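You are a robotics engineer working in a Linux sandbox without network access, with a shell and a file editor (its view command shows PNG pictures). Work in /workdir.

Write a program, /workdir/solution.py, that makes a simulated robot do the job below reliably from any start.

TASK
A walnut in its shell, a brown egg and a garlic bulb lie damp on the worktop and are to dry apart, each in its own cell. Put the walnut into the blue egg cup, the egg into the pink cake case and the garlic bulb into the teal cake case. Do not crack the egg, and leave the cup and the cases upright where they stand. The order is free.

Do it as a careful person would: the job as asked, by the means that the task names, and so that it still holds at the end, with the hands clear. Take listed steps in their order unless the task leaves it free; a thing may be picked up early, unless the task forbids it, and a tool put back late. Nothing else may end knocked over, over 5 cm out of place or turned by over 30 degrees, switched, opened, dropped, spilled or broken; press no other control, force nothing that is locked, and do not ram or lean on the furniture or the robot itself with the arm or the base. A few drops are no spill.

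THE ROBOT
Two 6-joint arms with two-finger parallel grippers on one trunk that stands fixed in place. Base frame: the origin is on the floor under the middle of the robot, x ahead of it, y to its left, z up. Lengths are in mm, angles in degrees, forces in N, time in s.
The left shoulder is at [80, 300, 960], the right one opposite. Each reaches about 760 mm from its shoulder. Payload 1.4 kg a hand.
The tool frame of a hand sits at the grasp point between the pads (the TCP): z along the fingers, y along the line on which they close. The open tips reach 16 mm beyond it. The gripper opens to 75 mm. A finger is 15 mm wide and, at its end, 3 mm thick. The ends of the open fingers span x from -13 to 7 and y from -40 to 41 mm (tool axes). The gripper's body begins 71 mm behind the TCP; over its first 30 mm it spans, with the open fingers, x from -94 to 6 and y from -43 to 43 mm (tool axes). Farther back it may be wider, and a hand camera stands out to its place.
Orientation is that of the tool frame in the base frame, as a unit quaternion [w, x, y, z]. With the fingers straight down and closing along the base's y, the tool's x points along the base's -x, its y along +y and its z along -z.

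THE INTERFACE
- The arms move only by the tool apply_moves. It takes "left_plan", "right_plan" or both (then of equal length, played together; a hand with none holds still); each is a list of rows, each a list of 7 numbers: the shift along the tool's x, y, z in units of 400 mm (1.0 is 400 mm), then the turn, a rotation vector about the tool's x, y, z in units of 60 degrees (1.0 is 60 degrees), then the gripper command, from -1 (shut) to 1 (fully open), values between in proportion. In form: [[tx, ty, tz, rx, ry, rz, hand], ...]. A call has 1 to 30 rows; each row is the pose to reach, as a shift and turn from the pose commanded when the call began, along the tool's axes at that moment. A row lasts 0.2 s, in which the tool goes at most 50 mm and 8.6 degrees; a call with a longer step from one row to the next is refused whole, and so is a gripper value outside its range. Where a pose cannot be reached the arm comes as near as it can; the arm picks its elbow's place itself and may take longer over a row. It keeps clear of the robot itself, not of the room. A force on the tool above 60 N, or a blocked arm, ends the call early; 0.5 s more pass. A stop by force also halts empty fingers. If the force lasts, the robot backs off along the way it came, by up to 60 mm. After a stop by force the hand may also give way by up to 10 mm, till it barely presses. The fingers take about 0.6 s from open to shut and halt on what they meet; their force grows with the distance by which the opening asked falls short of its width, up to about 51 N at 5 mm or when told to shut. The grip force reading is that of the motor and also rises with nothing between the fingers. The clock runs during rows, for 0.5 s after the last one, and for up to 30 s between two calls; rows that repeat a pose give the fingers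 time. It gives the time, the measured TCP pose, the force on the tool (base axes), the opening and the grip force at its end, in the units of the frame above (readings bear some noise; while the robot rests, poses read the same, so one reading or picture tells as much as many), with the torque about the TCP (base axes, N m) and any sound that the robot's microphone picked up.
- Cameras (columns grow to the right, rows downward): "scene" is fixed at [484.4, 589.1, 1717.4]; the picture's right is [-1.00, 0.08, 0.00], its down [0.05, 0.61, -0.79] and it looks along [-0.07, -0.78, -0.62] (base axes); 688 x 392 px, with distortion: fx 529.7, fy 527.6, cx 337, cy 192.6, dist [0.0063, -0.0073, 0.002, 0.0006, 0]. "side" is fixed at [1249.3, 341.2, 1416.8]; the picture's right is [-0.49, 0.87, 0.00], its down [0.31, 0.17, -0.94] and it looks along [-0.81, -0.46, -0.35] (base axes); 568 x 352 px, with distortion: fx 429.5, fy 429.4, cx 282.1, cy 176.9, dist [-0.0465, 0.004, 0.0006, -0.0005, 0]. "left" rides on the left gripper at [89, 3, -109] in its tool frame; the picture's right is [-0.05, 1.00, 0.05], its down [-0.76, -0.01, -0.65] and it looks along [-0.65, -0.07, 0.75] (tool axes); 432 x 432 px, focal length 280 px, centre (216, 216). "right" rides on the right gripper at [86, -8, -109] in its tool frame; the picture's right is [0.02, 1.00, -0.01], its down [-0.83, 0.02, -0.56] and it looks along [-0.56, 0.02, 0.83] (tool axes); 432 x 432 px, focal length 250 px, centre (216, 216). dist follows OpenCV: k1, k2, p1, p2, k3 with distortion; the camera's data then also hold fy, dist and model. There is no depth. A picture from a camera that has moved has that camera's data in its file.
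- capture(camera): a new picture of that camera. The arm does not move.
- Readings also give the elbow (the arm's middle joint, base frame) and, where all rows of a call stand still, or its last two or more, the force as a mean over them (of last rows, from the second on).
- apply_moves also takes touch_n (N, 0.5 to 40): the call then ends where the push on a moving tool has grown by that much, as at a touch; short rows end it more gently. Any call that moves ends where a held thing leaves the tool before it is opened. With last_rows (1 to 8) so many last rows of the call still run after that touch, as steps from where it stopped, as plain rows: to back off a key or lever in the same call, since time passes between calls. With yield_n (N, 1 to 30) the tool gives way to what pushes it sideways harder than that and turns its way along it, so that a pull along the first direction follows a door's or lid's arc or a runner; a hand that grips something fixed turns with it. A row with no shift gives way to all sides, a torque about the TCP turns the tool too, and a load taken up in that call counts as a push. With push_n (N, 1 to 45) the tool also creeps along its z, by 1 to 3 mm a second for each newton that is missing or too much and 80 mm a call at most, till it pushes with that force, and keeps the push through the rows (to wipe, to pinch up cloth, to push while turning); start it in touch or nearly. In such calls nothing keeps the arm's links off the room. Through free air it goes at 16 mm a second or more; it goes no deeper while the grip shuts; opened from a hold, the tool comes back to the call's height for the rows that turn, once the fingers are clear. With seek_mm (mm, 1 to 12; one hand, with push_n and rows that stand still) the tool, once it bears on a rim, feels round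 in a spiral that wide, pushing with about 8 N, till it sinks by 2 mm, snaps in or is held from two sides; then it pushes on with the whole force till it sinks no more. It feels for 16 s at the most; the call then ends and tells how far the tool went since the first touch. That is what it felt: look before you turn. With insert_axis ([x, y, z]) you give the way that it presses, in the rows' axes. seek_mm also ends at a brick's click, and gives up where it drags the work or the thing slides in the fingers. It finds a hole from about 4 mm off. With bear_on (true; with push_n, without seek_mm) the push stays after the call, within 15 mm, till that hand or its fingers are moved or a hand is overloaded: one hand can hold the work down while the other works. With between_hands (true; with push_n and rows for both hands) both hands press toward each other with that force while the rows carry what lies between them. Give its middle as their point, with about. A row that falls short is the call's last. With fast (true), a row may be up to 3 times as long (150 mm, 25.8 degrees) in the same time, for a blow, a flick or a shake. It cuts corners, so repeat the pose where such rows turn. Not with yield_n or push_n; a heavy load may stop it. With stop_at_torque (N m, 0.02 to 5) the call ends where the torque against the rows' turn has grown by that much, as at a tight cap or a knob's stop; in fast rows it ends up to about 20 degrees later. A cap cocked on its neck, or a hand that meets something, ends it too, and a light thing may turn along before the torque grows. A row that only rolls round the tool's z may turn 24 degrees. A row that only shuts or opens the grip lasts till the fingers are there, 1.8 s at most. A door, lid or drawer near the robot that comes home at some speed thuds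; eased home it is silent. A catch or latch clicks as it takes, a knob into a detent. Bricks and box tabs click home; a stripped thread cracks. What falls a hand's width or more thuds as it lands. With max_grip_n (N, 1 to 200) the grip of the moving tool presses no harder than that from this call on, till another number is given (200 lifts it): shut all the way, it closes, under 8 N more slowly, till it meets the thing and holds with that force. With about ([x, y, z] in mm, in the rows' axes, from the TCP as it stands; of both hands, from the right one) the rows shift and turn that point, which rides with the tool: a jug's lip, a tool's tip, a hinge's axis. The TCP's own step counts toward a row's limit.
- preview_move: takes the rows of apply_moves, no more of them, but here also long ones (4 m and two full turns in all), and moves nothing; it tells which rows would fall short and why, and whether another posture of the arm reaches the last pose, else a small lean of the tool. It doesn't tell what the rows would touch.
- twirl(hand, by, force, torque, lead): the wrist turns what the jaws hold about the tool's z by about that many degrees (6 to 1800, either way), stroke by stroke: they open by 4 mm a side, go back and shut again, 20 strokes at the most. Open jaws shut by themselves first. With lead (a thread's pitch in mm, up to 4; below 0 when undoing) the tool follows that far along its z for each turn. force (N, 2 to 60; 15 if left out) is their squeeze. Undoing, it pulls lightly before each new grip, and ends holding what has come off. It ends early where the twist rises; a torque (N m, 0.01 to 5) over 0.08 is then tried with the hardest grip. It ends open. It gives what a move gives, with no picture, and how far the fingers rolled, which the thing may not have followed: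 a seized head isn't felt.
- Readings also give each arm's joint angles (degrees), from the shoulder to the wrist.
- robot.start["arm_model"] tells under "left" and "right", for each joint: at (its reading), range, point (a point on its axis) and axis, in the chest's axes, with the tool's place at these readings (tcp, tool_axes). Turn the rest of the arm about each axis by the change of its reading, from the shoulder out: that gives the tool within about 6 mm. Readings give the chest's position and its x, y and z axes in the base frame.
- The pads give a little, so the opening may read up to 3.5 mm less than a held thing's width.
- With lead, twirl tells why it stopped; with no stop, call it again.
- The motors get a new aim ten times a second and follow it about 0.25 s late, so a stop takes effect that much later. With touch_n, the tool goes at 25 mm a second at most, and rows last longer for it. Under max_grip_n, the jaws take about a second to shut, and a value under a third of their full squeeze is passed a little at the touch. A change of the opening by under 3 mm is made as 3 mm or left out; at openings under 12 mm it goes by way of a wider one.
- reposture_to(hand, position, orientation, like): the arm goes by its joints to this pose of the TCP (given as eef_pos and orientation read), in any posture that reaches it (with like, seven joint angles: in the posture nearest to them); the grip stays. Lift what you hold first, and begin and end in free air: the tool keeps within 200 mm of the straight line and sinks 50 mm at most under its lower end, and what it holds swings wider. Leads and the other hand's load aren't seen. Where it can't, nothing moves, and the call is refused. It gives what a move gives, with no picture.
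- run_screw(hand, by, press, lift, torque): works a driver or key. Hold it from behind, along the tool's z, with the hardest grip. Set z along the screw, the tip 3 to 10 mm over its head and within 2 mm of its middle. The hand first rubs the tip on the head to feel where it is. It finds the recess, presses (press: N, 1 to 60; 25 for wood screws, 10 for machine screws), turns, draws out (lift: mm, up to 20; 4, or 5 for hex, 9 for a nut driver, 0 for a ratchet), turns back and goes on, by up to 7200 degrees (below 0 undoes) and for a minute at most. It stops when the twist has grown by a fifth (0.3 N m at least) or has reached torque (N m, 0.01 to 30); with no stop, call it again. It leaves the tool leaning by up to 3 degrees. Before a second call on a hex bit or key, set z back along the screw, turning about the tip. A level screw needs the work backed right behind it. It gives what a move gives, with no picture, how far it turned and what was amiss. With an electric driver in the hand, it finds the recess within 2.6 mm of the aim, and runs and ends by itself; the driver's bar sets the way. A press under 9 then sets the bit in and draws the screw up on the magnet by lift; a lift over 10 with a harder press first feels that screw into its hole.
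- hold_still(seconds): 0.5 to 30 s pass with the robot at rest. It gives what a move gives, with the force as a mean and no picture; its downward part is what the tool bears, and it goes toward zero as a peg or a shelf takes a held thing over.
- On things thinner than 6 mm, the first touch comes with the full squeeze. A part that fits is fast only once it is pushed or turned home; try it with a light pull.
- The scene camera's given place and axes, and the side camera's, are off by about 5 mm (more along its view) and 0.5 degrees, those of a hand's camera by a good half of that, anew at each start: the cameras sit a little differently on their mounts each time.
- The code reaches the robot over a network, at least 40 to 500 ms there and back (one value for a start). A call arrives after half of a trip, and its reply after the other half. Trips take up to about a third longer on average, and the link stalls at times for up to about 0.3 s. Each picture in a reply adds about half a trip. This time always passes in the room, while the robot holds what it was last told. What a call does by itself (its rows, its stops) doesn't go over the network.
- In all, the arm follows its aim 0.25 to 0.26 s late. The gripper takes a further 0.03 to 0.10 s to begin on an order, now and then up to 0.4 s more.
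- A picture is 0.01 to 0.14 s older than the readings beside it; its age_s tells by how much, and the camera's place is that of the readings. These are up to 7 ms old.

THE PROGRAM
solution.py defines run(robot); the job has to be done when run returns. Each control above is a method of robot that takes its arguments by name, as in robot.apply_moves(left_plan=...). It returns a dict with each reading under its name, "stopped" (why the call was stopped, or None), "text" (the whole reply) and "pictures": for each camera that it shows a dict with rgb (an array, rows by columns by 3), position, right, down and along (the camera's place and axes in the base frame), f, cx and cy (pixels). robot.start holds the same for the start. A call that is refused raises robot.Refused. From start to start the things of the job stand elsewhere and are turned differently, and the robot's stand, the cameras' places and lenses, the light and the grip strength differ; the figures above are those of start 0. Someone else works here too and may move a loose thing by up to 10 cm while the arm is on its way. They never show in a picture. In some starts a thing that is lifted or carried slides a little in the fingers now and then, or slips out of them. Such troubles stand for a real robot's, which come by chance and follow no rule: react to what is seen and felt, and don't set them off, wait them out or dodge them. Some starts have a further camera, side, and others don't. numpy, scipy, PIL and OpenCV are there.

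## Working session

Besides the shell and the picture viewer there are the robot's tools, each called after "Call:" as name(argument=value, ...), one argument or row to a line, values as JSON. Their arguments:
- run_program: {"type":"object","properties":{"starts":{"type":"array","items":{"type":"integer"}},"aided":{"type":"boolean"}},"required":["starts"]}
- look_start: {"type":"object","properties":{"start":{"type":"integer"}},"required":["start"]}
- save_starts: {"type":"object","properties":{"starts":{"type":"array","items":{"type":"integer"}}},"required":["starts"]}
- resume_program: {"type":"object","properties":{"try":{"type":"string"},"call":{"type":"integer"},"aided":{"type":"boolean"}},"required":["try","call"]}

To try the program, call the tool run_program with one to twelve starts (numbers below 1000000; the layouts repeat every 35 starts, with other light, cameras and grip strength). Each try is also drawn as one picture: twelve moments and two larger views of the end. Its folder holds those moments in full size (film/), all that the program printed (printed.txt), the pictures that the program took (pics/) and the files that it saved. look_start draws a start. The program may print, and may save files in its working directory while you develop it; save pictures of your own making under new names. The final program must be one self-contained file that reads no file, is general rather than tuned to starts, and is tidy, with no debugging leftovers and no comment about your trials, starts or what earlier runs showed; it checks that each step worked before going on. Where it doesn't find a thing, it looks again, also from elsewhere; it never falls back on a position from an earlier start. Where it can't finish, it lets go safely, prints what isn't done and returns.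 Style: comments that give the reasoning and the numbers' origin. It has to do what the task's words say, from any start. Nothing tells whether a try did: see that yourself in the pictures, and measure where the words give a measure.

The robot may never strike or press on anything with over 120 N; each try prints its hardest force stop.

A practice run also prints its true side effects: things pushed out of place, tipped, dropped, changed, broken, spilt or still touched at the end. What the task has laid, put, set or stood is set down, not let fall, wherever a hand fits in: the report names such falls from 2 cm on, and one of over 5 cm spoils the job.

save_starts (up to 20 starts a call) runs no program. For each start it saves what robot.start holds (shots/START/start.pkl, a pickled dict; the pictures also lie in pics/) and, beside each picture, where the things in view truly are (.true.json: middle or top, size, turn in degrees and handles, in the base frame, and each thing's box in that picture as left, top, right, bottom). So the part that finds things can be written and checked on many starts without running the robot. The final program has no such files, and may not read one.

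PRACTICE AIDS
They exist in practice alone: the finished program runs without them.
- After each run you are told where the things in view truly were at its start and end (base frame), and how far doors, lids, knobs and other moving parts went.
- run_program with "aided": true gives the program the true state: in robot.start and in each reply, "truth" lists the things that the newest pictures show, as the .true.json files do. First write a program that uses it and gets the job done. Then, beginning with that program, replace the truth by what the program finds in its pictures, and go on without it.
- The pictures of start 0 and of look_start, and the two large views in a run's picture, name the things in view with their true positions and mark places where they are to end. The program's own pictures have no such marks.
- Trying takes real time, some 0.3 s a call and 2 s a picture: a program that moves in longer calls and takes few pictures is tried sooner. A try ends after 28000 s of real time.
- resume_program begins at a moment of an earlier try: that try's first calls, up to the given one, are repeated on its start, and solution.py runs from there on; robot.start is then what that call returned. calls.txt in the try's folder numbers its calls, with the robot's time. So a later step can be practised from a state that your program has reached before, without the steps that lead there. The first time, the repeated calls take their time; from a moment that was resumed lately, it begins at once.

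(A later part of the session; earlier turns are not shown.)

Call:
run_program(
  starts=[420,421,422,423,424,425,426,427,428,429,430,431],
)

```text
start 420: the program ran to its end; ended at 112 s after 107 calls; force stops 0; side effects: none; picture: runs/050_start420/film.png
truly, at the start (base frame, mm): walnut middle [640.0, -82.0, 928.0], turned -165.0 degrees; egg cup middle [481.0, -35.0, 938.0], turned -4.0 degrees; egg middle [601.0, -220.0, 935.0], turned 159.0 degrees; silicone cake case middle [506.0, -311.0, 930.0], turned 67.0 degrees; garlic middle [570.0, -513.0, 934.0], turned 40.0 degrees; silicone cake case middle [669.0, -409.0, 930.0], turned -39.0 degrees; dishwasher program dial middle [308.0, -249.0, 781.0], turned to 0.0 degrees (shut 0.0, open 240.0); dishwasher power button middle [324.0, -150.0, 775.0], slid to -0.0 (shut 0.0, open 2.0); checked tea towel middle [380.0, 116.0, 604.0], its own corners [[389.0, 212.0, 358.0], [380.0, 20.0, 350.0], [379.0, 11.0, 534.0], [394.0, 209.0, 532.0]], 4% lying open; right sink cupboard door middle [459.0, 222.0, 505.0], turned to 0.0 degrees (shut 0.0, open 80.0); dishwasher door middle [348.0, -337.0, 472.0], turned to -0.0 degrees (shut 0.0, open 88.0)
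truly, at the end (base frame, mm): walnut middle [481.0, -35.0, 950.0], turned -161.0 degrees; egg cup middle [481.0, -34.0, 938.0], turned -3.0 degrees; egg middle [504.0, -308.0, 942.0], turned 162.0 degrees; silicone cake case middle [507.0, -310.0, 930.0], turned 66.0 degrees; garlic middle [672.0, -409.0, 938.0], turned 53.0 degrees; silicone cake case middle [670.0, -410.0, 930.0], turned -39.0 degrees; dishwasher program dial middle [308.0, -249.0, 781.0], turned to 0.0 degrees (shut 0.0, open 240.0); dishwasher power button middle [324.0, -150.0, 775.0], slid to -0.0 (shut 0.0, open 2.0)
truly, parts that move: dishwasher program dial turns from 0 (shut) to 240 (open) degrees: 0 at the start, 0 to 0 on the way, 0 at the end; dishwasher power button slides from 0 (shut) to 2 (open) mm: -0 at the start, -0 to -0 on the way, -0 at the end; right sink cupboard door turns from 0 (shut) to 80 (open) degrees: 0 at the start, 0 to 0 on the way, 0 at the end; dishwasher door turns from 0 (shut) to 88 (open) degrees: -0 at the start, -0 to -0 on the way, -0 at the end

start 421: the program ran to its end; ended at 116 s after 109 calls; force stops 0; side effects: none; picture: runs/050_start421/film.png
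truly, at the start (base frame, mm): walnut middle [569.0, -223.0, 928.0], turned 37.0 degrees; egg cup middle [523.0, -120.0, 937.0], turned 52.0 degrees; egg middle [699.0, -250.0, 934.0], turned -54.0 degrees; silicone cake case middle [447.0, -221.0, 929.0], turned -178.0 degrees; garlic middle [529.0, -350.0, 933.0], turned 134.0 degrees; silicone cake case middle [545.0, -525.0, 929.0], turned 161.0 degrees; dishwasher program dial middle [278.0, -263.0, 781.0], turned to 0.0 degrees (shut 0.0, open 240.0); dishwasher power button middle [289.0, -163.0, 775.0], slid to -0.0 (shut 0.0, open 2.0); checked tea towel middle [330.0, 106.0, 604.0], its own corners [[334.0, 202.0, 358.0], [336.0, 10.0, 350.0], [335.0, 1.0, 534.0], [339.0, 199.0, 532.0]], 4% lying open; right sink cupboard door middle [403.0, 216.0, 505.0], turned to 0.0 degrees (shut 0.0, open 80.0); dishwasher door middle [323.0, -349.0, 472.0], turned to -0.0 degrees (shut 0.0, open 88.0)
truly, at the end (base frame, mm): walnut middle [524.0, -120.0, 949.0], turned 27.0 degrees; egg cup middle [523.0, -120.0, 937.0], turned 52.0 degrees; egg middle [449.0, -220.0, 941.0], turned 10.0 degrees; silicone cake case middle [447.0, -220.0, 929.0], turned -174.0 degrees; garlic middle [545.0, -524.0, 937.0], turned 112.0 degrees; silicone cake case middle [545.0, -525.0, 929.0], turned 161.0 degrees; dishwasher program dial middle [278.0, -263.0, 781.0], turned to 0.0 degrees (shut 0.0, open 240.0); dishwasher power button middle [289.0, -163.0, 775.0], slid to -0.0 (shut 0.0, open 2.0); dishwasher start button middle [283.0, -513.0, 775.0], slid to -0.0 (shut 0.0, open 2.0)
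truly, parts that move: dishwasher program dial turns from 0 (shut) to 240 (open) degrees: 0 at the start, 0 to 0 on the way, 0 at the end; dishwasher power button slides from 0 (shut) to 2 (open) mm: -0 at the start, -0 to -0 on the way, -0 at the end; right sink cupboard door turns from 0 (shut) to 80 (open) degrees: 0 at the start, 0 to 0 on the way, 0 at the end; dishwasher door turns from 0 (shut) to 88 (open) degrees: -0 at the start, -0 to -0 on the way, -0 at the end; dishwasher start button slides from 0 (shut) to 2 (open) mm: -0 at the start, -0 to -0 on the way, -0 at the end

start 422: the program ran to its end; ended at 155 s after 136 calls; force stops 0; side effects: none; picture: runs/050_start422/film.png
truly, at the start (base frame, mm): walnut middle [630.0, -57.0, 923.0], turned 133.0 degrees; egg cup middle [562.0, 90.0, 932.0], turned -149.0 degrees; egg middle [597.0, -162.0, 930.0], turned -159.0 degrees; silicone cake case middle [411.0, -131.0, 925.0], turned 107.0 degrees; garlic middle [542.0, -346.0, 929.0], turned -128.0 degrees; silicone cake case middle [670.0, -327.0, 925.0], turned 157.0 degrees; dishwasher start button middle [274.0, -357.0, 770.0], slid to -0.0 (shut 0.0, open 2.0); dishwasher program dial middle [255.0, -108.0, 776.0], turned to 0.0 degrees (shut 0.0, open 240.0); plug middle [883.0, 333.0, 926.0], turned -59.0 degrees; checked tea towel middle [260.0, 249.0, 599.0], its own corners [[240.0, 344.0, 353.0], [292.0, 159.0, 345.0], [291.0, 148.0, 529.0], [247.0, 341.0, 527.0]], 4% lying open; dishwasher door middle [305.0, -191.0, 467.0], turned to -0.0 degrees (shut 0.0, open 88.0); right sink cupboard door middle [304.0, 372.0, 500.0], turned to 10.6 degrees (shut 0.0, open 80.0)
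truly, at the end (base frame, mm): walnut middle [561.0, 89.0, 945.0], turned 164.0 degrees; egg cup middle [562.0, 90.0, 932.0], turned -149.0 degrees; egg middle [406.0, -130.0, 941.0], turned -169.0 degrees; silicone cake case middle [407.0, -130.0, 925.0], turned 102.0 degrees; garlic middle [668.0, -324.0, 932.0], turned -138.0 degrees; silicone cake case middle [671.0, -326.0, 925.0], turned 153.0 degrees; dishwasher program dial middle [255.0, -108.0, 776.0], turned to 0.0 degrees (shut 0.0, open 240.0); checked tea towel middle [260.0, 249.0, 599.0], its own corners [[240.0, 344.0, 353.0], [292.0, 159.0, 345.0], [291.0, 148.0, 529.0], [247.0, 341.0, 527.0]], 4% lying open
truly, parts that move: dishwasher start button slides from 0 (shut) to 2 (open) mm: -0 at the start, -0 to -0 on the way, -0 at the end; dishwasher program dial turns from 0 (shut) to 240 (open) degrees: 0 at the start, 0 to 0 on the way, 0 at the end; dishwasher door turns from 0 (shut) to 88 (open) degrees: -0 at the start, -0 to -0 on the way, -0 at the end; right sink cupboard door turns from 0 (shut) to 80 (open) degrees: 10.6 at the start, 10.6 to 10.6 on the way, 10.6 at the end

start 423: the program ran to its end; ended at 179 s after 149 calls; force stops 0; side effects: none; picture: runs/050_start423/film.png
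truly, at the start (base frame, mm): walnut middle [663.0, -84.0, 933.0], turned 22.0 degrees; egg cup middle [571.0, 69.0, 942.0], turned -84.0 degrees; egg middle [738.0, -74.0, 940.0], turned 165.0 degrees; silicone cake case middle [589.0, -139.0, 935.0], turned -88.0 degrees; garlic middle [570.0, -283.0, 939.0], turned 102.0 degrees; silicone cake case middle [764.0, -196.0, 935.0], turned 178.0 degrees; dishwasher start button middle [358.0, -377.0, 780.0], slid to -0.0 (shut 0.0, open 2.0); dishwasher program dial middle [357.0, -127.0, 786.0], turned to 0.0 degrees (shut 0.0, open 240.0); checked tea towel middle [413.0, 241.0, 609.0], its own corners [[418.0, 337.0, 363.0], [417.0, 145.0, 355.0], [417.0, 136.0, 539.0], [423.0, 334.0, 537.0]], 4% lying open; right sink cupboard door middle [487.0, 350.0, 510.0], turned to 0.0 degrees (shut 0.0, open 80.0); dishwasher door middle [401.0, -213.0, 477.0], turned to -0.0 degrees (shut 0.0, open 88.0)
truly, at the end (base frame, mm): walnut middle [571.0, 70.0, 954.0], turned 30.0 degrees; egg cup middle [571.0, 69.0, 942.0], turned -84.0 degrees; egg middle [591.0, -138.0, 948.0], turned -171.0 degrees; silicone cake case middle [593.0, -138.0, 935.0], turned -84.0 degrees; garlic middle [764.0, -196.0, 942.0], turned 121.0 degrees; silicone cake case middle [763.0, -198.0, 935.0], turned 175.0 degrees; dishwasher start button middle [358.0, -377.0, 780.0], slid to -0.0 (shut 0.0, open 2.0); dishwasher program dial middle [357.0, -127.0, 786.0], turned to 0.0 degrees (shut 0.0, open 240.0)
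truly, parts that move: dishwasher start button slides from 0 (shut) to 2 (open) mm: -0 at the start, -0 to -0 on the way, -0 at the end; dishwasher program dial turns from 0 (shut) to 240 (open) degrees: 0 at the start, 0 to 0 on the way, 0 at the end; right sink cupboard door turns from 0 (shut) to 80 (open) degrees: 0 at the start, 0 to 0 on the way, 0 at the end; dishwasher door turns from 0 (shut) to 88 (open) degrees: -0 at the start, -0 to -0 on the way, -0 at the end

start 424: the program ran to its end; ended at 128 s after 116 calls; force stops 0; side effects: none; picture: runs/050_start424/film.png
truly, at the start (base frame, mm): walnut middle [707.0, 113.0, 933.0], turned 135.0 degrees; egg cup middle [536.0, 103.0, 943.0], turned -88.0 degrees; egg middle [621.0, -58.0, 940.0], turned -8.0 degrees; silicone cake case middle [538.0, -90.0, 934.0], turned 7.0 degrees; garlic middle [604.0, -220.0, 939.0], turned 94.0 degrees; silicone cake case middle [748.0, -182.0, 934.0], turned -153.0 degrees; dishwasher start button middle [373.0, -342.0, 780.0], slid to -0.0 (shut 0.0, open 2.0); dishwasher program dial middle [351.0, -93.0, 786.0], turned to 0.0 degrees (shut 0.0, open 240.0); checked tea towel middle [376.0, 279.0, 608.0], its own corners [[373.0, 375.0, 362.0], [388.0, 183.0, 355.0], [389.0, 174.0, 538.0], [378.0, 372.0, 537.0]], 4% lying open; right sink cupboard door middle [441.0, 393.0, 510.0], turned to 0.0 degrees (shut 0.0, open 80.0); kettle base middle [327.0, -728.0, 930.0], turned -99.0 degrees; dishwasher door middle [402.0, -175.0, 476.0], turned to -0.0 degrees (shut 0.0, open 88.0)
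truly, at the end (base frame, mm): walnut middle [535.0, 103.0, 955.0], turned 154.0 degrees; egg cup middle [536.0, 103.0, 943.0], turned -88.0 degrees; egg middle [540.0, -89.0, 947.0], turned 9.0 degrees; silicone cake case middle [538.0, -90.0, 934.0], turned 9.0 degrees; garlic middle [752.0, -178.0, 943.0], turned 89.0 degrees; silicone cake case middle [748.0, -181.0, 934.0], turned -156.0 degrees; dishwasher start button middle [373.0, -342.0, 780.0], slid to -0.0 (shut 0.0, open 2.0); dishwasher program dial middle [351.0, -93.0, 786.0], turned to 0.0 degrees (shut 0.0, open 240.0); kettle base middle [327.0, -728.0, 930.0], turned -99.0 degrees; kettle lid middle [327.0, -732.0, 1134.0], turned to -0.0 degrees (shut 0.0, open 82.0)
truly, parts that move: dishwasher start button slides from 0 (shut) to 2 (open) mm: -0 at the start, -0 to -0 on the way, -0 at the end; dishwasher program dial turns from 0 (shut) to 240 (open) degrees: 0 at the start, 0 to 0 on the way, 0 at the end; right sink cupboard door turns from 0 (shut) to 80 (open) degrees: 0 at the start, 0 to 0 on the way, 0 at the end; dishwasher door turns from 0 (shut) to 88 (open) degrees: -0 at the start, -0 to -0 on the way, -0 at the end; kettle lid turns from 0 (shut) to 82 (open) degrees: -0 at the start, -0 to -0 on the way, -0 at the end

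start 425: the program ran to its end; ended at 125 s after 104 calls; force stops 0; side effects: none; picture: runs/050_start425/film.png
truly, at the start (base frame, mm): walnut middle [611.0, -19.0, 923.0], turned 134.0 degrees; egg cup middle [444.0, 55.0, 932.0], turned 24.0 degrees; egg middle [702.0, -180.0, 930.0], turned 10.0 degrees; silicone cake case middle [475.0, -105.0, 925.0], turned 153.0 degrees; garlic middle [512.0, -378.0, 929.0], turned -10.0 degrees; silicone cake case middle [663.0, -341.0, 925.0], turned -161.0 degrees; dishwasher start button middle [258.0, -349.0, 771.0], slid to -0.0 (shut 0.0, open 2.0); kettle lid middle [172.0, -731.0, 1124.0], turned to -0.0 degrees (shut 0.0, open 82.0); kettle base middle [172.0, -728.0, 921.0], turned -105.0 degrees; kettle middle [164.0, -758.0, 1024.0], turned -105.0 degrees; kettle switch middle [65.0, -757.0, 948.0], turned to 0.0 degrees (shut 0.0, open 14.0); checked tea towel middle [324.0, 268.0, 599.0], its own corners [[331.0, 365.0, 353.0], [326.0, 172.0, 346.0], [326.0, 163.0, 529.0], [336.0, 362.0, 527.0]], 4% lying open; dishwasher program dial middle [261.0, -98.0, 777.0], turned to 0.0 degrees (shut 0.0, open 240.0)
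truly, at the end (base frame, mm): walnut middle [443.0, 53.0, 945.0], turned 145.0 degrees; egg cup middle [444.0, 55.0, 932.0], turned 24.0 degrees; egg middle [475.0, -104.0, 940.0], turned 14.0 degrees; silicone cake case middle [475.0, -104.0, 925.0], turned 149.0 degrees; garlic middle [664.0, -343.0, 931.0], turned -5.0 degrees; silicone cake case middle [663.0, -340.0, 925.0], turned -164.0 degrees; kettle base middle [172.0, -728.0, 921.0], turned -105.0 degrees; kettle middle [164.0, -758.0, 1024.0], turned -105.0 degrees; kettle switch middle [65.0, -757.0, 948.0], turned to 0.0 degrees (shut 0.0, open 14.0); dishwasher program dial middle [261.0, -98.0, 777.0], turned to 0.0 degrees (shut 0.0, open 240.0); checked tea towel middle [324.0, 268.0, 599.0], its own corners [[331.0, 365.0, 353.0], [326.0, 172.0, 346.0], [326.0, 163.0, 529.0], [336.0, 362.0, 527.0]], 4% lying open
truly, parts that move: dishwasher start button slides from 0 (shut) to 2 (open) mm: -0 at the start, -0 to -0 on the way, -0 at the end; kettle lid turns from 0 (shut) to 82 (open) degrees: -0 at the start, -0 to -0 on the way, -0 at the end; kettle switch turns from 0 (shut) to 14 (open) degrees: 0 at the start, 0 to 0 on the way, 0 at the end; dishwasher program dial turns from 0 (shut) to 240 (open) degrees: 0 at the start, 0 to 0 on the way, 0 at the end

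start 426: the program ran to its end; ended at 109 s after 101 calls; force stops 0; side effects: none; picture: runs/050_start426/film.png
truly, at the start (base frame, mm): walnut middle [714.0, -90.0, 919.0], turned -178.0 degrees; egg cup middle [556.0, -50.0, 928.0], turned -149.0 degrees; egg middle [676.0, -218.0, 925.0], turned -60.0 degrees; silicone cake case middle [530.0, -205.0, 920.0], turned -163.0 degrees; garlic middle [489.0, -382.0, 924.0], turned -24.0 degrees; silicone cake case middle [617.0, -525.0, 920.0], turned 74.0 degrees; dishwasher program dial middle [347.0, -218.0, 772.0], turned to 0.0 degrees (shut 0.0, open 240.0); dishwasher start button middle [328.0, -468.0, 766.0], slid to -0.0 (shut 0.0, open 2.0); dishwasher power button middle [367.0, -120.0, 766.0], slid to -0.0 (shut 0.0, open 2.0); checked tea towel middle [434.0, 144.0, 594.0], its own corners [[447.0, 239.0, 348.0], [430.0, 47.0, 341.0], [429.0, 39.0, 524.0], [452.0, 236.0, 522.0]], 4% lying open; right sink cupboard door middle [517.0, 246.0, 495.0], turned to 0.0 degrees (shut 0.0, open 80.0); dishwasher door middle [384.0, -308.0, 462.0], turned to -0.0 degrees (shut 0.0, open 88.0)
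truly, at the end (base frame, mm): walnut middle [555.0, -50.0, 941.0], turned 157.0 degrees; egg cup middle [556.0, -50.0, 928.0], turned -149.0 degrees; egg middle [521.0, -206.0, 932.0], turned -22.0 degrees; silicone cake case middle [519.0, -204.0, 920.0], turned -159.0 degrees; garlic middle [617.0, -530.0, 928.0], turned -40.0 degrees; silicone cake case middle [617.0, -525.0, 920.0], turned 75.0 degrees; dishwasher program dial middle [347.0, -218.0, 772.0], turned to 0.0 degrees (shut 0.0, open 240.0); dishwasher start button middle [328.0, -468.0, 766.0], slid to -0.0 (shut 0.0, open 2.0); dishwasher power button middle [367.0, -120.0, 766.0], slid to -0.0 (shut 0.0, open 2.0)
truly, parts that move: dishwasher program dial turns from 0 (shut) to 240 (open) degrees: 0 at the start, 0 to 0 on the way, 0 at the end; dishwasher start button slides from 0 (shut) to 2 (open) mm: -0 at the start, -0 to -0 on the way, -0 at the end; dishwasher power button slides from 0 (shut) to 2 (open) mm: -0 at the start, -0 to -0 on the way, -0 at the end; right sink cupboard door turns from 0 (shut) to 80 (open) degrees: 0 at the start, 0 to 0 on the way, 0 at the end; dishwasher door turns from 0 (shut) to 88 (open) degrees: -0 at the start, -0 to -0 on the way, -0 at the end

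start 427: the program ran to its end; ended at 149 s after 134 calls; force stops 0; side effects: none; picture: runs/050_start427/film.png
truly, at the start (base frame, mm): walnut middle [581.0, 111.0, 930.0], turned -12.0 degrees; egg cup middle [438.0, 58.0, 940.0], turned 141.0 degrees; egg middle [620.0, -90.0, 936.0], turned -67.0 degrees; silicone cake case middle [494.0, -131.0, 930.0], turned 68.0 degrees; garlic middle [571.0, -300.0, 935.0], turned 69.0 degrees; silicone cake case middle [704.0, -180.0, 930.0], turned -133.0 degrees; dishwasher start button middle [321.0, -342.0, 777.0], slid to -0.0 (shut 0.0, open 2.0); checked tea towel middle [325.0, 279.0, 605.0], its own corners [[322.0, 375.0, 359.0], [337.0, 183.0, 352.0], [337.0, 175.0, 535.0], [327.0, 373.0, 533.0]], 4% lying open; right sink cupboard door middle [390.0, 394.0, 506.0], turned to 0.0 degrees (shut 0.0, open 80.0); kettle base middle [274.0, -728.0, 927.0], turned -99.0 degrees; dishwasher door middle [350.0, -175.0, 473.0], turned to -0.0 degrees (shut 0.0, open 88.0)
truly, at the end (base frame, mm): walnut middle [440.0, 58.0, 953.0], turned -36.0 degrees; egg cup middle [438.0, 58.0, 940.0], turned 141.0 degrees; egg middle [493.0, -132.0, 948.0], turned 4.0 degrees; silicone cake case middle [494.0, -131.0, 930.0], turned 60.0 degrees; garlic middle [706.0, -178.0, 939.0], turned 77.0 degrees; silicone cake case middle [706.0, -180.0, 930.0], turned -133.0 degrees; dishwasher start button middle [321.0, -342.0, 777.0], slid to -0.0 (shut 0.0, open 2.0); dishwasher program dial middle [299.0, -92.0, 783.0], turned to 0.0 degrees (shut 0.0, open 240.0); kettle base middle [274.0, -728.0, 927.0], turned -99.0 degrees; kettle lid middle [274.0, -731.0, 1130.0], turned to -0.0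 degrees (shut 0.0, open 82.0)
truly, parts that move: dishwasher start button slides from 0 (shut) to 2 (open) mm: -0 at the start, -0 to -0 on the way, -0 at the end; right sink cupboard door turns from 0 (shut) to 80 (open) degrees: 0 at the start, 0 to 0 on the way, 0 at the end; dishwasher door turns from 0 (shut) to 88 (open) degrees: -0 at the start, -0 to -0 on the way, -0 at the end; kettle lid turns from 0 (shut) to 82 (open) degrees: -0 at the start, -0 to -0 on the way, -0 at the end; dishwasher power button slides from 0 (shut) to 2 (open) mm: -0 at the start, -0 to -0 on the way, -0 at the end; dishwasher program dial turns from 0 (shut) to 240 (open) degrees: 0 at the start, 0 to 0 on the way, 0 at the end

start 428: the program ran to its end; ended at 119 s after 110 calls; force stops 0; side effects: none; picture: runs/050_start428/film.png
truly, at the start (base frame, mm): walnut middle [510.0, 111.0, 928.0], turned 127.0 degrees; egg cup middle [519.0, 12.0, 937.0], turned -159.0 degrees; egg middle [496.0, -171.0, 934.0], turned 172.0 degrees; silicone cake case middle [490.0, -86.0, 928.0], turned 33.0 degrees; garlic middle [485.0, -283.0, 933.0], turned -82.0 degrees; silicone cake case middle [687.0, -374.0, 928.0], turned -52.0 degrees; dishwasher start button middle [330.0, -367.0, 774.0], slid to -0.0 (shut 0.0, open 2.0); dishwasher program dial middle [311.0, -117.0, 780.0], turned to 0.0 degrees (shut 0.0, open 240.0); checked tea towel middle [304.0, 230.0, 603.0], its own corners [[275.0, 323.0, 357.0], [343.0, 143.0, 349.0], [343.0, 132.0, 533.0], [282.0, 321.0, 531.0]], 4% lying open; right sink cupboard door middle [336.0, 357.0, 504.0], turned to 15.7 degrees (shut 0.0, open 80.0); dishwasher door middle [361.0, -200.0, 471.0],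 turned to -0.0 degrees (shut 0.0, open 88.0)
truly, at the end (base frame, mm): walnut middle [520.0, 14.0, 951.0], turned 134.0 degrees; egg cup middle [519.0, 12.0, 937.0], turned -159.0 degrees; egg middle [482.0, -89.0, 943.0], turned -109.0 degrees; silicone cake case middle [485.0, -86.0, 928.0], turned 35.0 degrees; garlic middle [686.0, -376.0, 936.0], turned -96.0 degrees; silicone cake case middle [688.0, -375.0, 928.0], turned -56.0 degrees; dishwasher start button middle [330.0, -367.0, 774.0], slid to -0.0 (shut 0.0, open 2.0); dishwasher program dial middle [311.0, -117.0, 780.0], turned to 0.0 degrees (shut 0.0, open 240.0); checked tea towel middle [304.0, 230.0, 603.0], its own corners [[275.0, 323.0, 357.0], [343.0, 143.0, 349.0], [343.0, 132.0, 533.0], [282.0, 321.0, 531.0]], 4% lying open
truly, parts that move: dishwasher start button slides from 0 (shut) to 2 (open) mm: -0 at the start, -0 to -0 on the way, -0 at the end; dishwasher program dial turns from 0 (shut) to 240 (open) degrees: 0 at the start, 0 to 0 on the way, 0 at the end; right sink cupboard door turns from 0 (shut) to 80 (open) degrees: 15.7 at the start, 15.7 to 15.7 on the way, 15.7 at the end; dishwasher door turns from 0 (shut) to 88 (open) degrees: -0 at the start, -0 to -0 on the way, -0 at the end

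start 429: the program ran to its end; ended at 140 s after 112 calls; force stops 0; side effects: none; picture: runs/050_start429/film.png
truly, at the start (base frame, mm): walnut middle [449.0, 108.0, 921.0], turned -80.0 degrees; egg cup middle [543.0, 191.0, 930.0], turned 21.0 degrees; egg middle [665.0, -51.0, 928.0], turned -119.0 degrees; silicone cake case middle [453.0, -44.0, 922.0], turned -51.0 degrees; garlic middle [549.0, -262.0, 927.0], turned 160.0 degrees; silicone cake case middle [751.0, -183.0, 922.0], turned 141.0 degrees; dishwasher start button middle [308.0, -307.0, 768.0], slid to -0.0 (shut 0.0, open 2.0); dishwasher program dial middle [271.0, -60.0, 774.0], turned to 0.0 degrees (shut 0.0, open 240.0); kettle base middle [285.0, -695.0, 918.0], turned -96.0 degrees; kettle middle [282.0, -727.0, 1021.0], turned -96.0 degrees
truly, at the end (base frame, mm): walnut middle [542.0, 189.0, 944.0], turned -26.0 degrees; egg cup middle [543.0, 191.0, 930.0], turned 21.0 degrees; egg middle [450.0, -46.0, 935.0], turned -133.0 degrees; silicone cake case middle [451.0, -44.0, 922.0], turned -52.0 degrees; garlic middle [751.0, -179.0, 929.0], turned 175.0 degrees; silicone cake case middle [752.0, -182.0, 922.0], turned 151.0 degrees; dishwasher start button middle [308.0, -307.0, 768.0], slid to -0.0 (shut 0.0, open 2.0); dishwasher program dial middle [271.0, -60.0, 774.0], turned to 0.0 degrees (shut 0.0, open 240.0); kettle lid middle [285.0, -699.0, 1122.0], turned to -0.0 degrees (shut 0.0, open 82.0); kettle base middle [285.0, -695.0, 918.0], turned -96.0 degrees; kettle middle [282.0, -727.0, 1021.0], turned -96.0 degrees
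truly, parts that move: dishwasher start button slides from 0 (shut) to 2 (open) mm: -0 at the start, -0 to -0 on the way, -0 at the end; dishwasher program dial turns from 0 (shut) to 240 (open) degrees: 0 at the start, 0 to 0 on the way, 0 at the end; kettle lid turns from 0 (shut) to 82 (open) degrees: -0 at the start, -0 to -0 on the way, -0 at the end

start 430: the program ran to its end; ended at 170 s after 142 calls; force stops 0; side effects: none; picture: runs/050_start430/film.png
truly, at the start (base frame, mm): walnut middle [572.0, 11.0, 920.0], turned -145.0 degrees; egg cup middle [572.0, -88.0, 930.0], turned -37.0 degrees; egg middle [789.0, -188.0, 926.0], turned 29.0 degrees; silicone cake case middle [569.0, -175.0, 921.0], turned 169.0 degrees; garlic middle [524.0, -325.0, 926.0], turned 121.0 degrees; silicone cake case middle [814.0, -367.0, 921.0], turned -123.0 degrees; dishwasher start button middle [386.0, -417.0, 768.0], slid to -0.0 (shut 0.0, open 2.0); dishwasher program dial middle [387.0, -167.0, 774.0], turned to 0.0 degrees (shut 0.0, open 240.0); checked tea towel middle [447.0, 201.0, 596.0], its own corners [[453.0, 297.0, 350.0], [450.0, 104.0, 342.0], [450.0, 96.0, 526.0], [458.0, 294.0, 524.0]], 4% lying open; right sink cupboard door middle [522.0, 309.0, 497.0], turned to 0.0 degrees (shut 0.0, open 80.0); dishwasher door middle [430.0, -254.0, 464.0], turned to -0.0 degrees (shut 0.0, open 88.0)
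truly, at the end (base frame, mm): walnut middle [571.0, -90.0, 942.0], turned -156.0 degrees; egg cup middle [572.0, -89.0, 930.0], turned -37.0 degrees; egg middle [570.0, -173.0, 934.0], turned 18.0 degrees; silicone cake case middle [568.0, -175.0, 921.0], turned 168.0 degrees; garlic middle [812.0, -365.0, 928.0], turned 122.0 degrees; silicone cake case middle [811.0, -368.0, 921.0], turned -122.0 degrees; dishwasher start button middle [386.0, -417.0, 768.0], slid to -0.0 (shut 0.0, open 2.0); dishwasher program dial middle [387.0, -167.0, 774.0], turned to 0.0 degrees (shut 0.0, open 240.0); dishwasher power button middle [400.0, -67.0, 768.0], slid to -0.0 (shut 0.0, open 2.0)
truly, parts that move: dishwasher start button slides from 0 (shut) to 2 (open) mm: -0 at the start, -0 to -0 on the way, -0 at the end; dishwasher program dial turns from 0 (shut) to 240 (open) degrees: 0 at the start, 0 to 0 on the way, 0 at the end; right sink cupboard door turns from 0 (shut) to 80 (open) degrees: 0 at the start, 0 to 0 on the way, 0 at the end; dishwasher door turns from 0 (shut) to 88 (open) degrees: -0 at the start, -0 to -0 on the way, -0 at the end; dishwasher power button slides from 0 (shut) to 2 (open) mm: -0 at the start, -0 to -0 on the way, -0 at the end

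start 431: the program ran to its end; ended at 135 s after 104 calls; force stops 0; side effects: none; picture: runs/050_start431/film.png
truly, at the start (base frame, mm): walnut middle [622.0, 46.0, 919.0], turned -164.0 degrees; egg cup middle [457.0, -32.0, 929.0], turned 49.0 degrees; egg middle [594.0, -138.0, 925.0], turned -107.0 degrees; silicone cake case middle [518.0, -229.0, 920.0], turned 130.0 degrees; garlic middle [426.0, -315.0, 925.0], turned -66.0 degrees; silicone cake case middle [560.0, -348.0, 920.0], turned 59.0 degrees; dishwasher start button middle [308.0, -396.0, 766.0], slid to -0.0 (shut 0.0, open 2.0); dishwasher program dial middle [328.0, -147.0, 772.0], turned to 0.0 degrees (shut 0.0, open 240.0); checked tea towel middle [417.0, 215.0, 595.0], its own corners [[430.0, 311.0, 348.0], [412.0, 119.0, 341.0], [411.0, 110.0, 524.0], [435.0, 307.0, 523.0]], 4% lying open; right sink cupboard door middle [500.0, 317.0, 496.0], turned to 0.0 degrees (shut 0.0, open 80.0); dishwasher door middle [364.0, -236.0, 462.0], turned to -0.0 degrees (shut 0.0, open 88.0)
truly, at the end (base frame, mm): walnut middle [457.0, -30.0, 942.0], turned 160.0 degrees; egg cup middle [457.0, -32.0, 929.0], turned 49.0 degrees; egg middle [522.0, -225.0, 933.0], turned -157.0 degrees; silicone cake case middle [524.0, -224.0, 920.0], turned 114.0 degrees; garlic middle [559.0, -348.0, 929.0], turned -68.0 degrees; silicone cake case middle [560.0, -348.0, 920.0], turned 59.0 degrees; dishwasher program dial middle [328.0, -147.0, 772.0], turned to 0.0 degrees (shut 0.0, open 240.0); dishwasher power button middle [349.0, -48.0, 766.0], slid to -0.0 (shut 0.0, open 2.0)
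truly, parts that move: dishwasher start button slides from 0 (shut) to 2 (open) mm: -0 at the start, -0 to -0 on the way, -0 at the end; dishwasher program dial turns from 0 (shut) to 240 (open) degrees: 0 at the start, 0 to 0 on the way, 0 at the end; right sink cupboard door turns from 0 (shut) to 80 (open) degrees: 0 at the start, 0 to 0 on the way, 0 at the end; dishwasher door turns from 0 (shut) to 88 (open) degrees: -0 at the start, -0 to -0 on the way, -0 at the end; dishwasher power button slides from 0 (shut) to 2 (open) mm: -0 at the start, -0 to -0 on the way, -0 at the end
```

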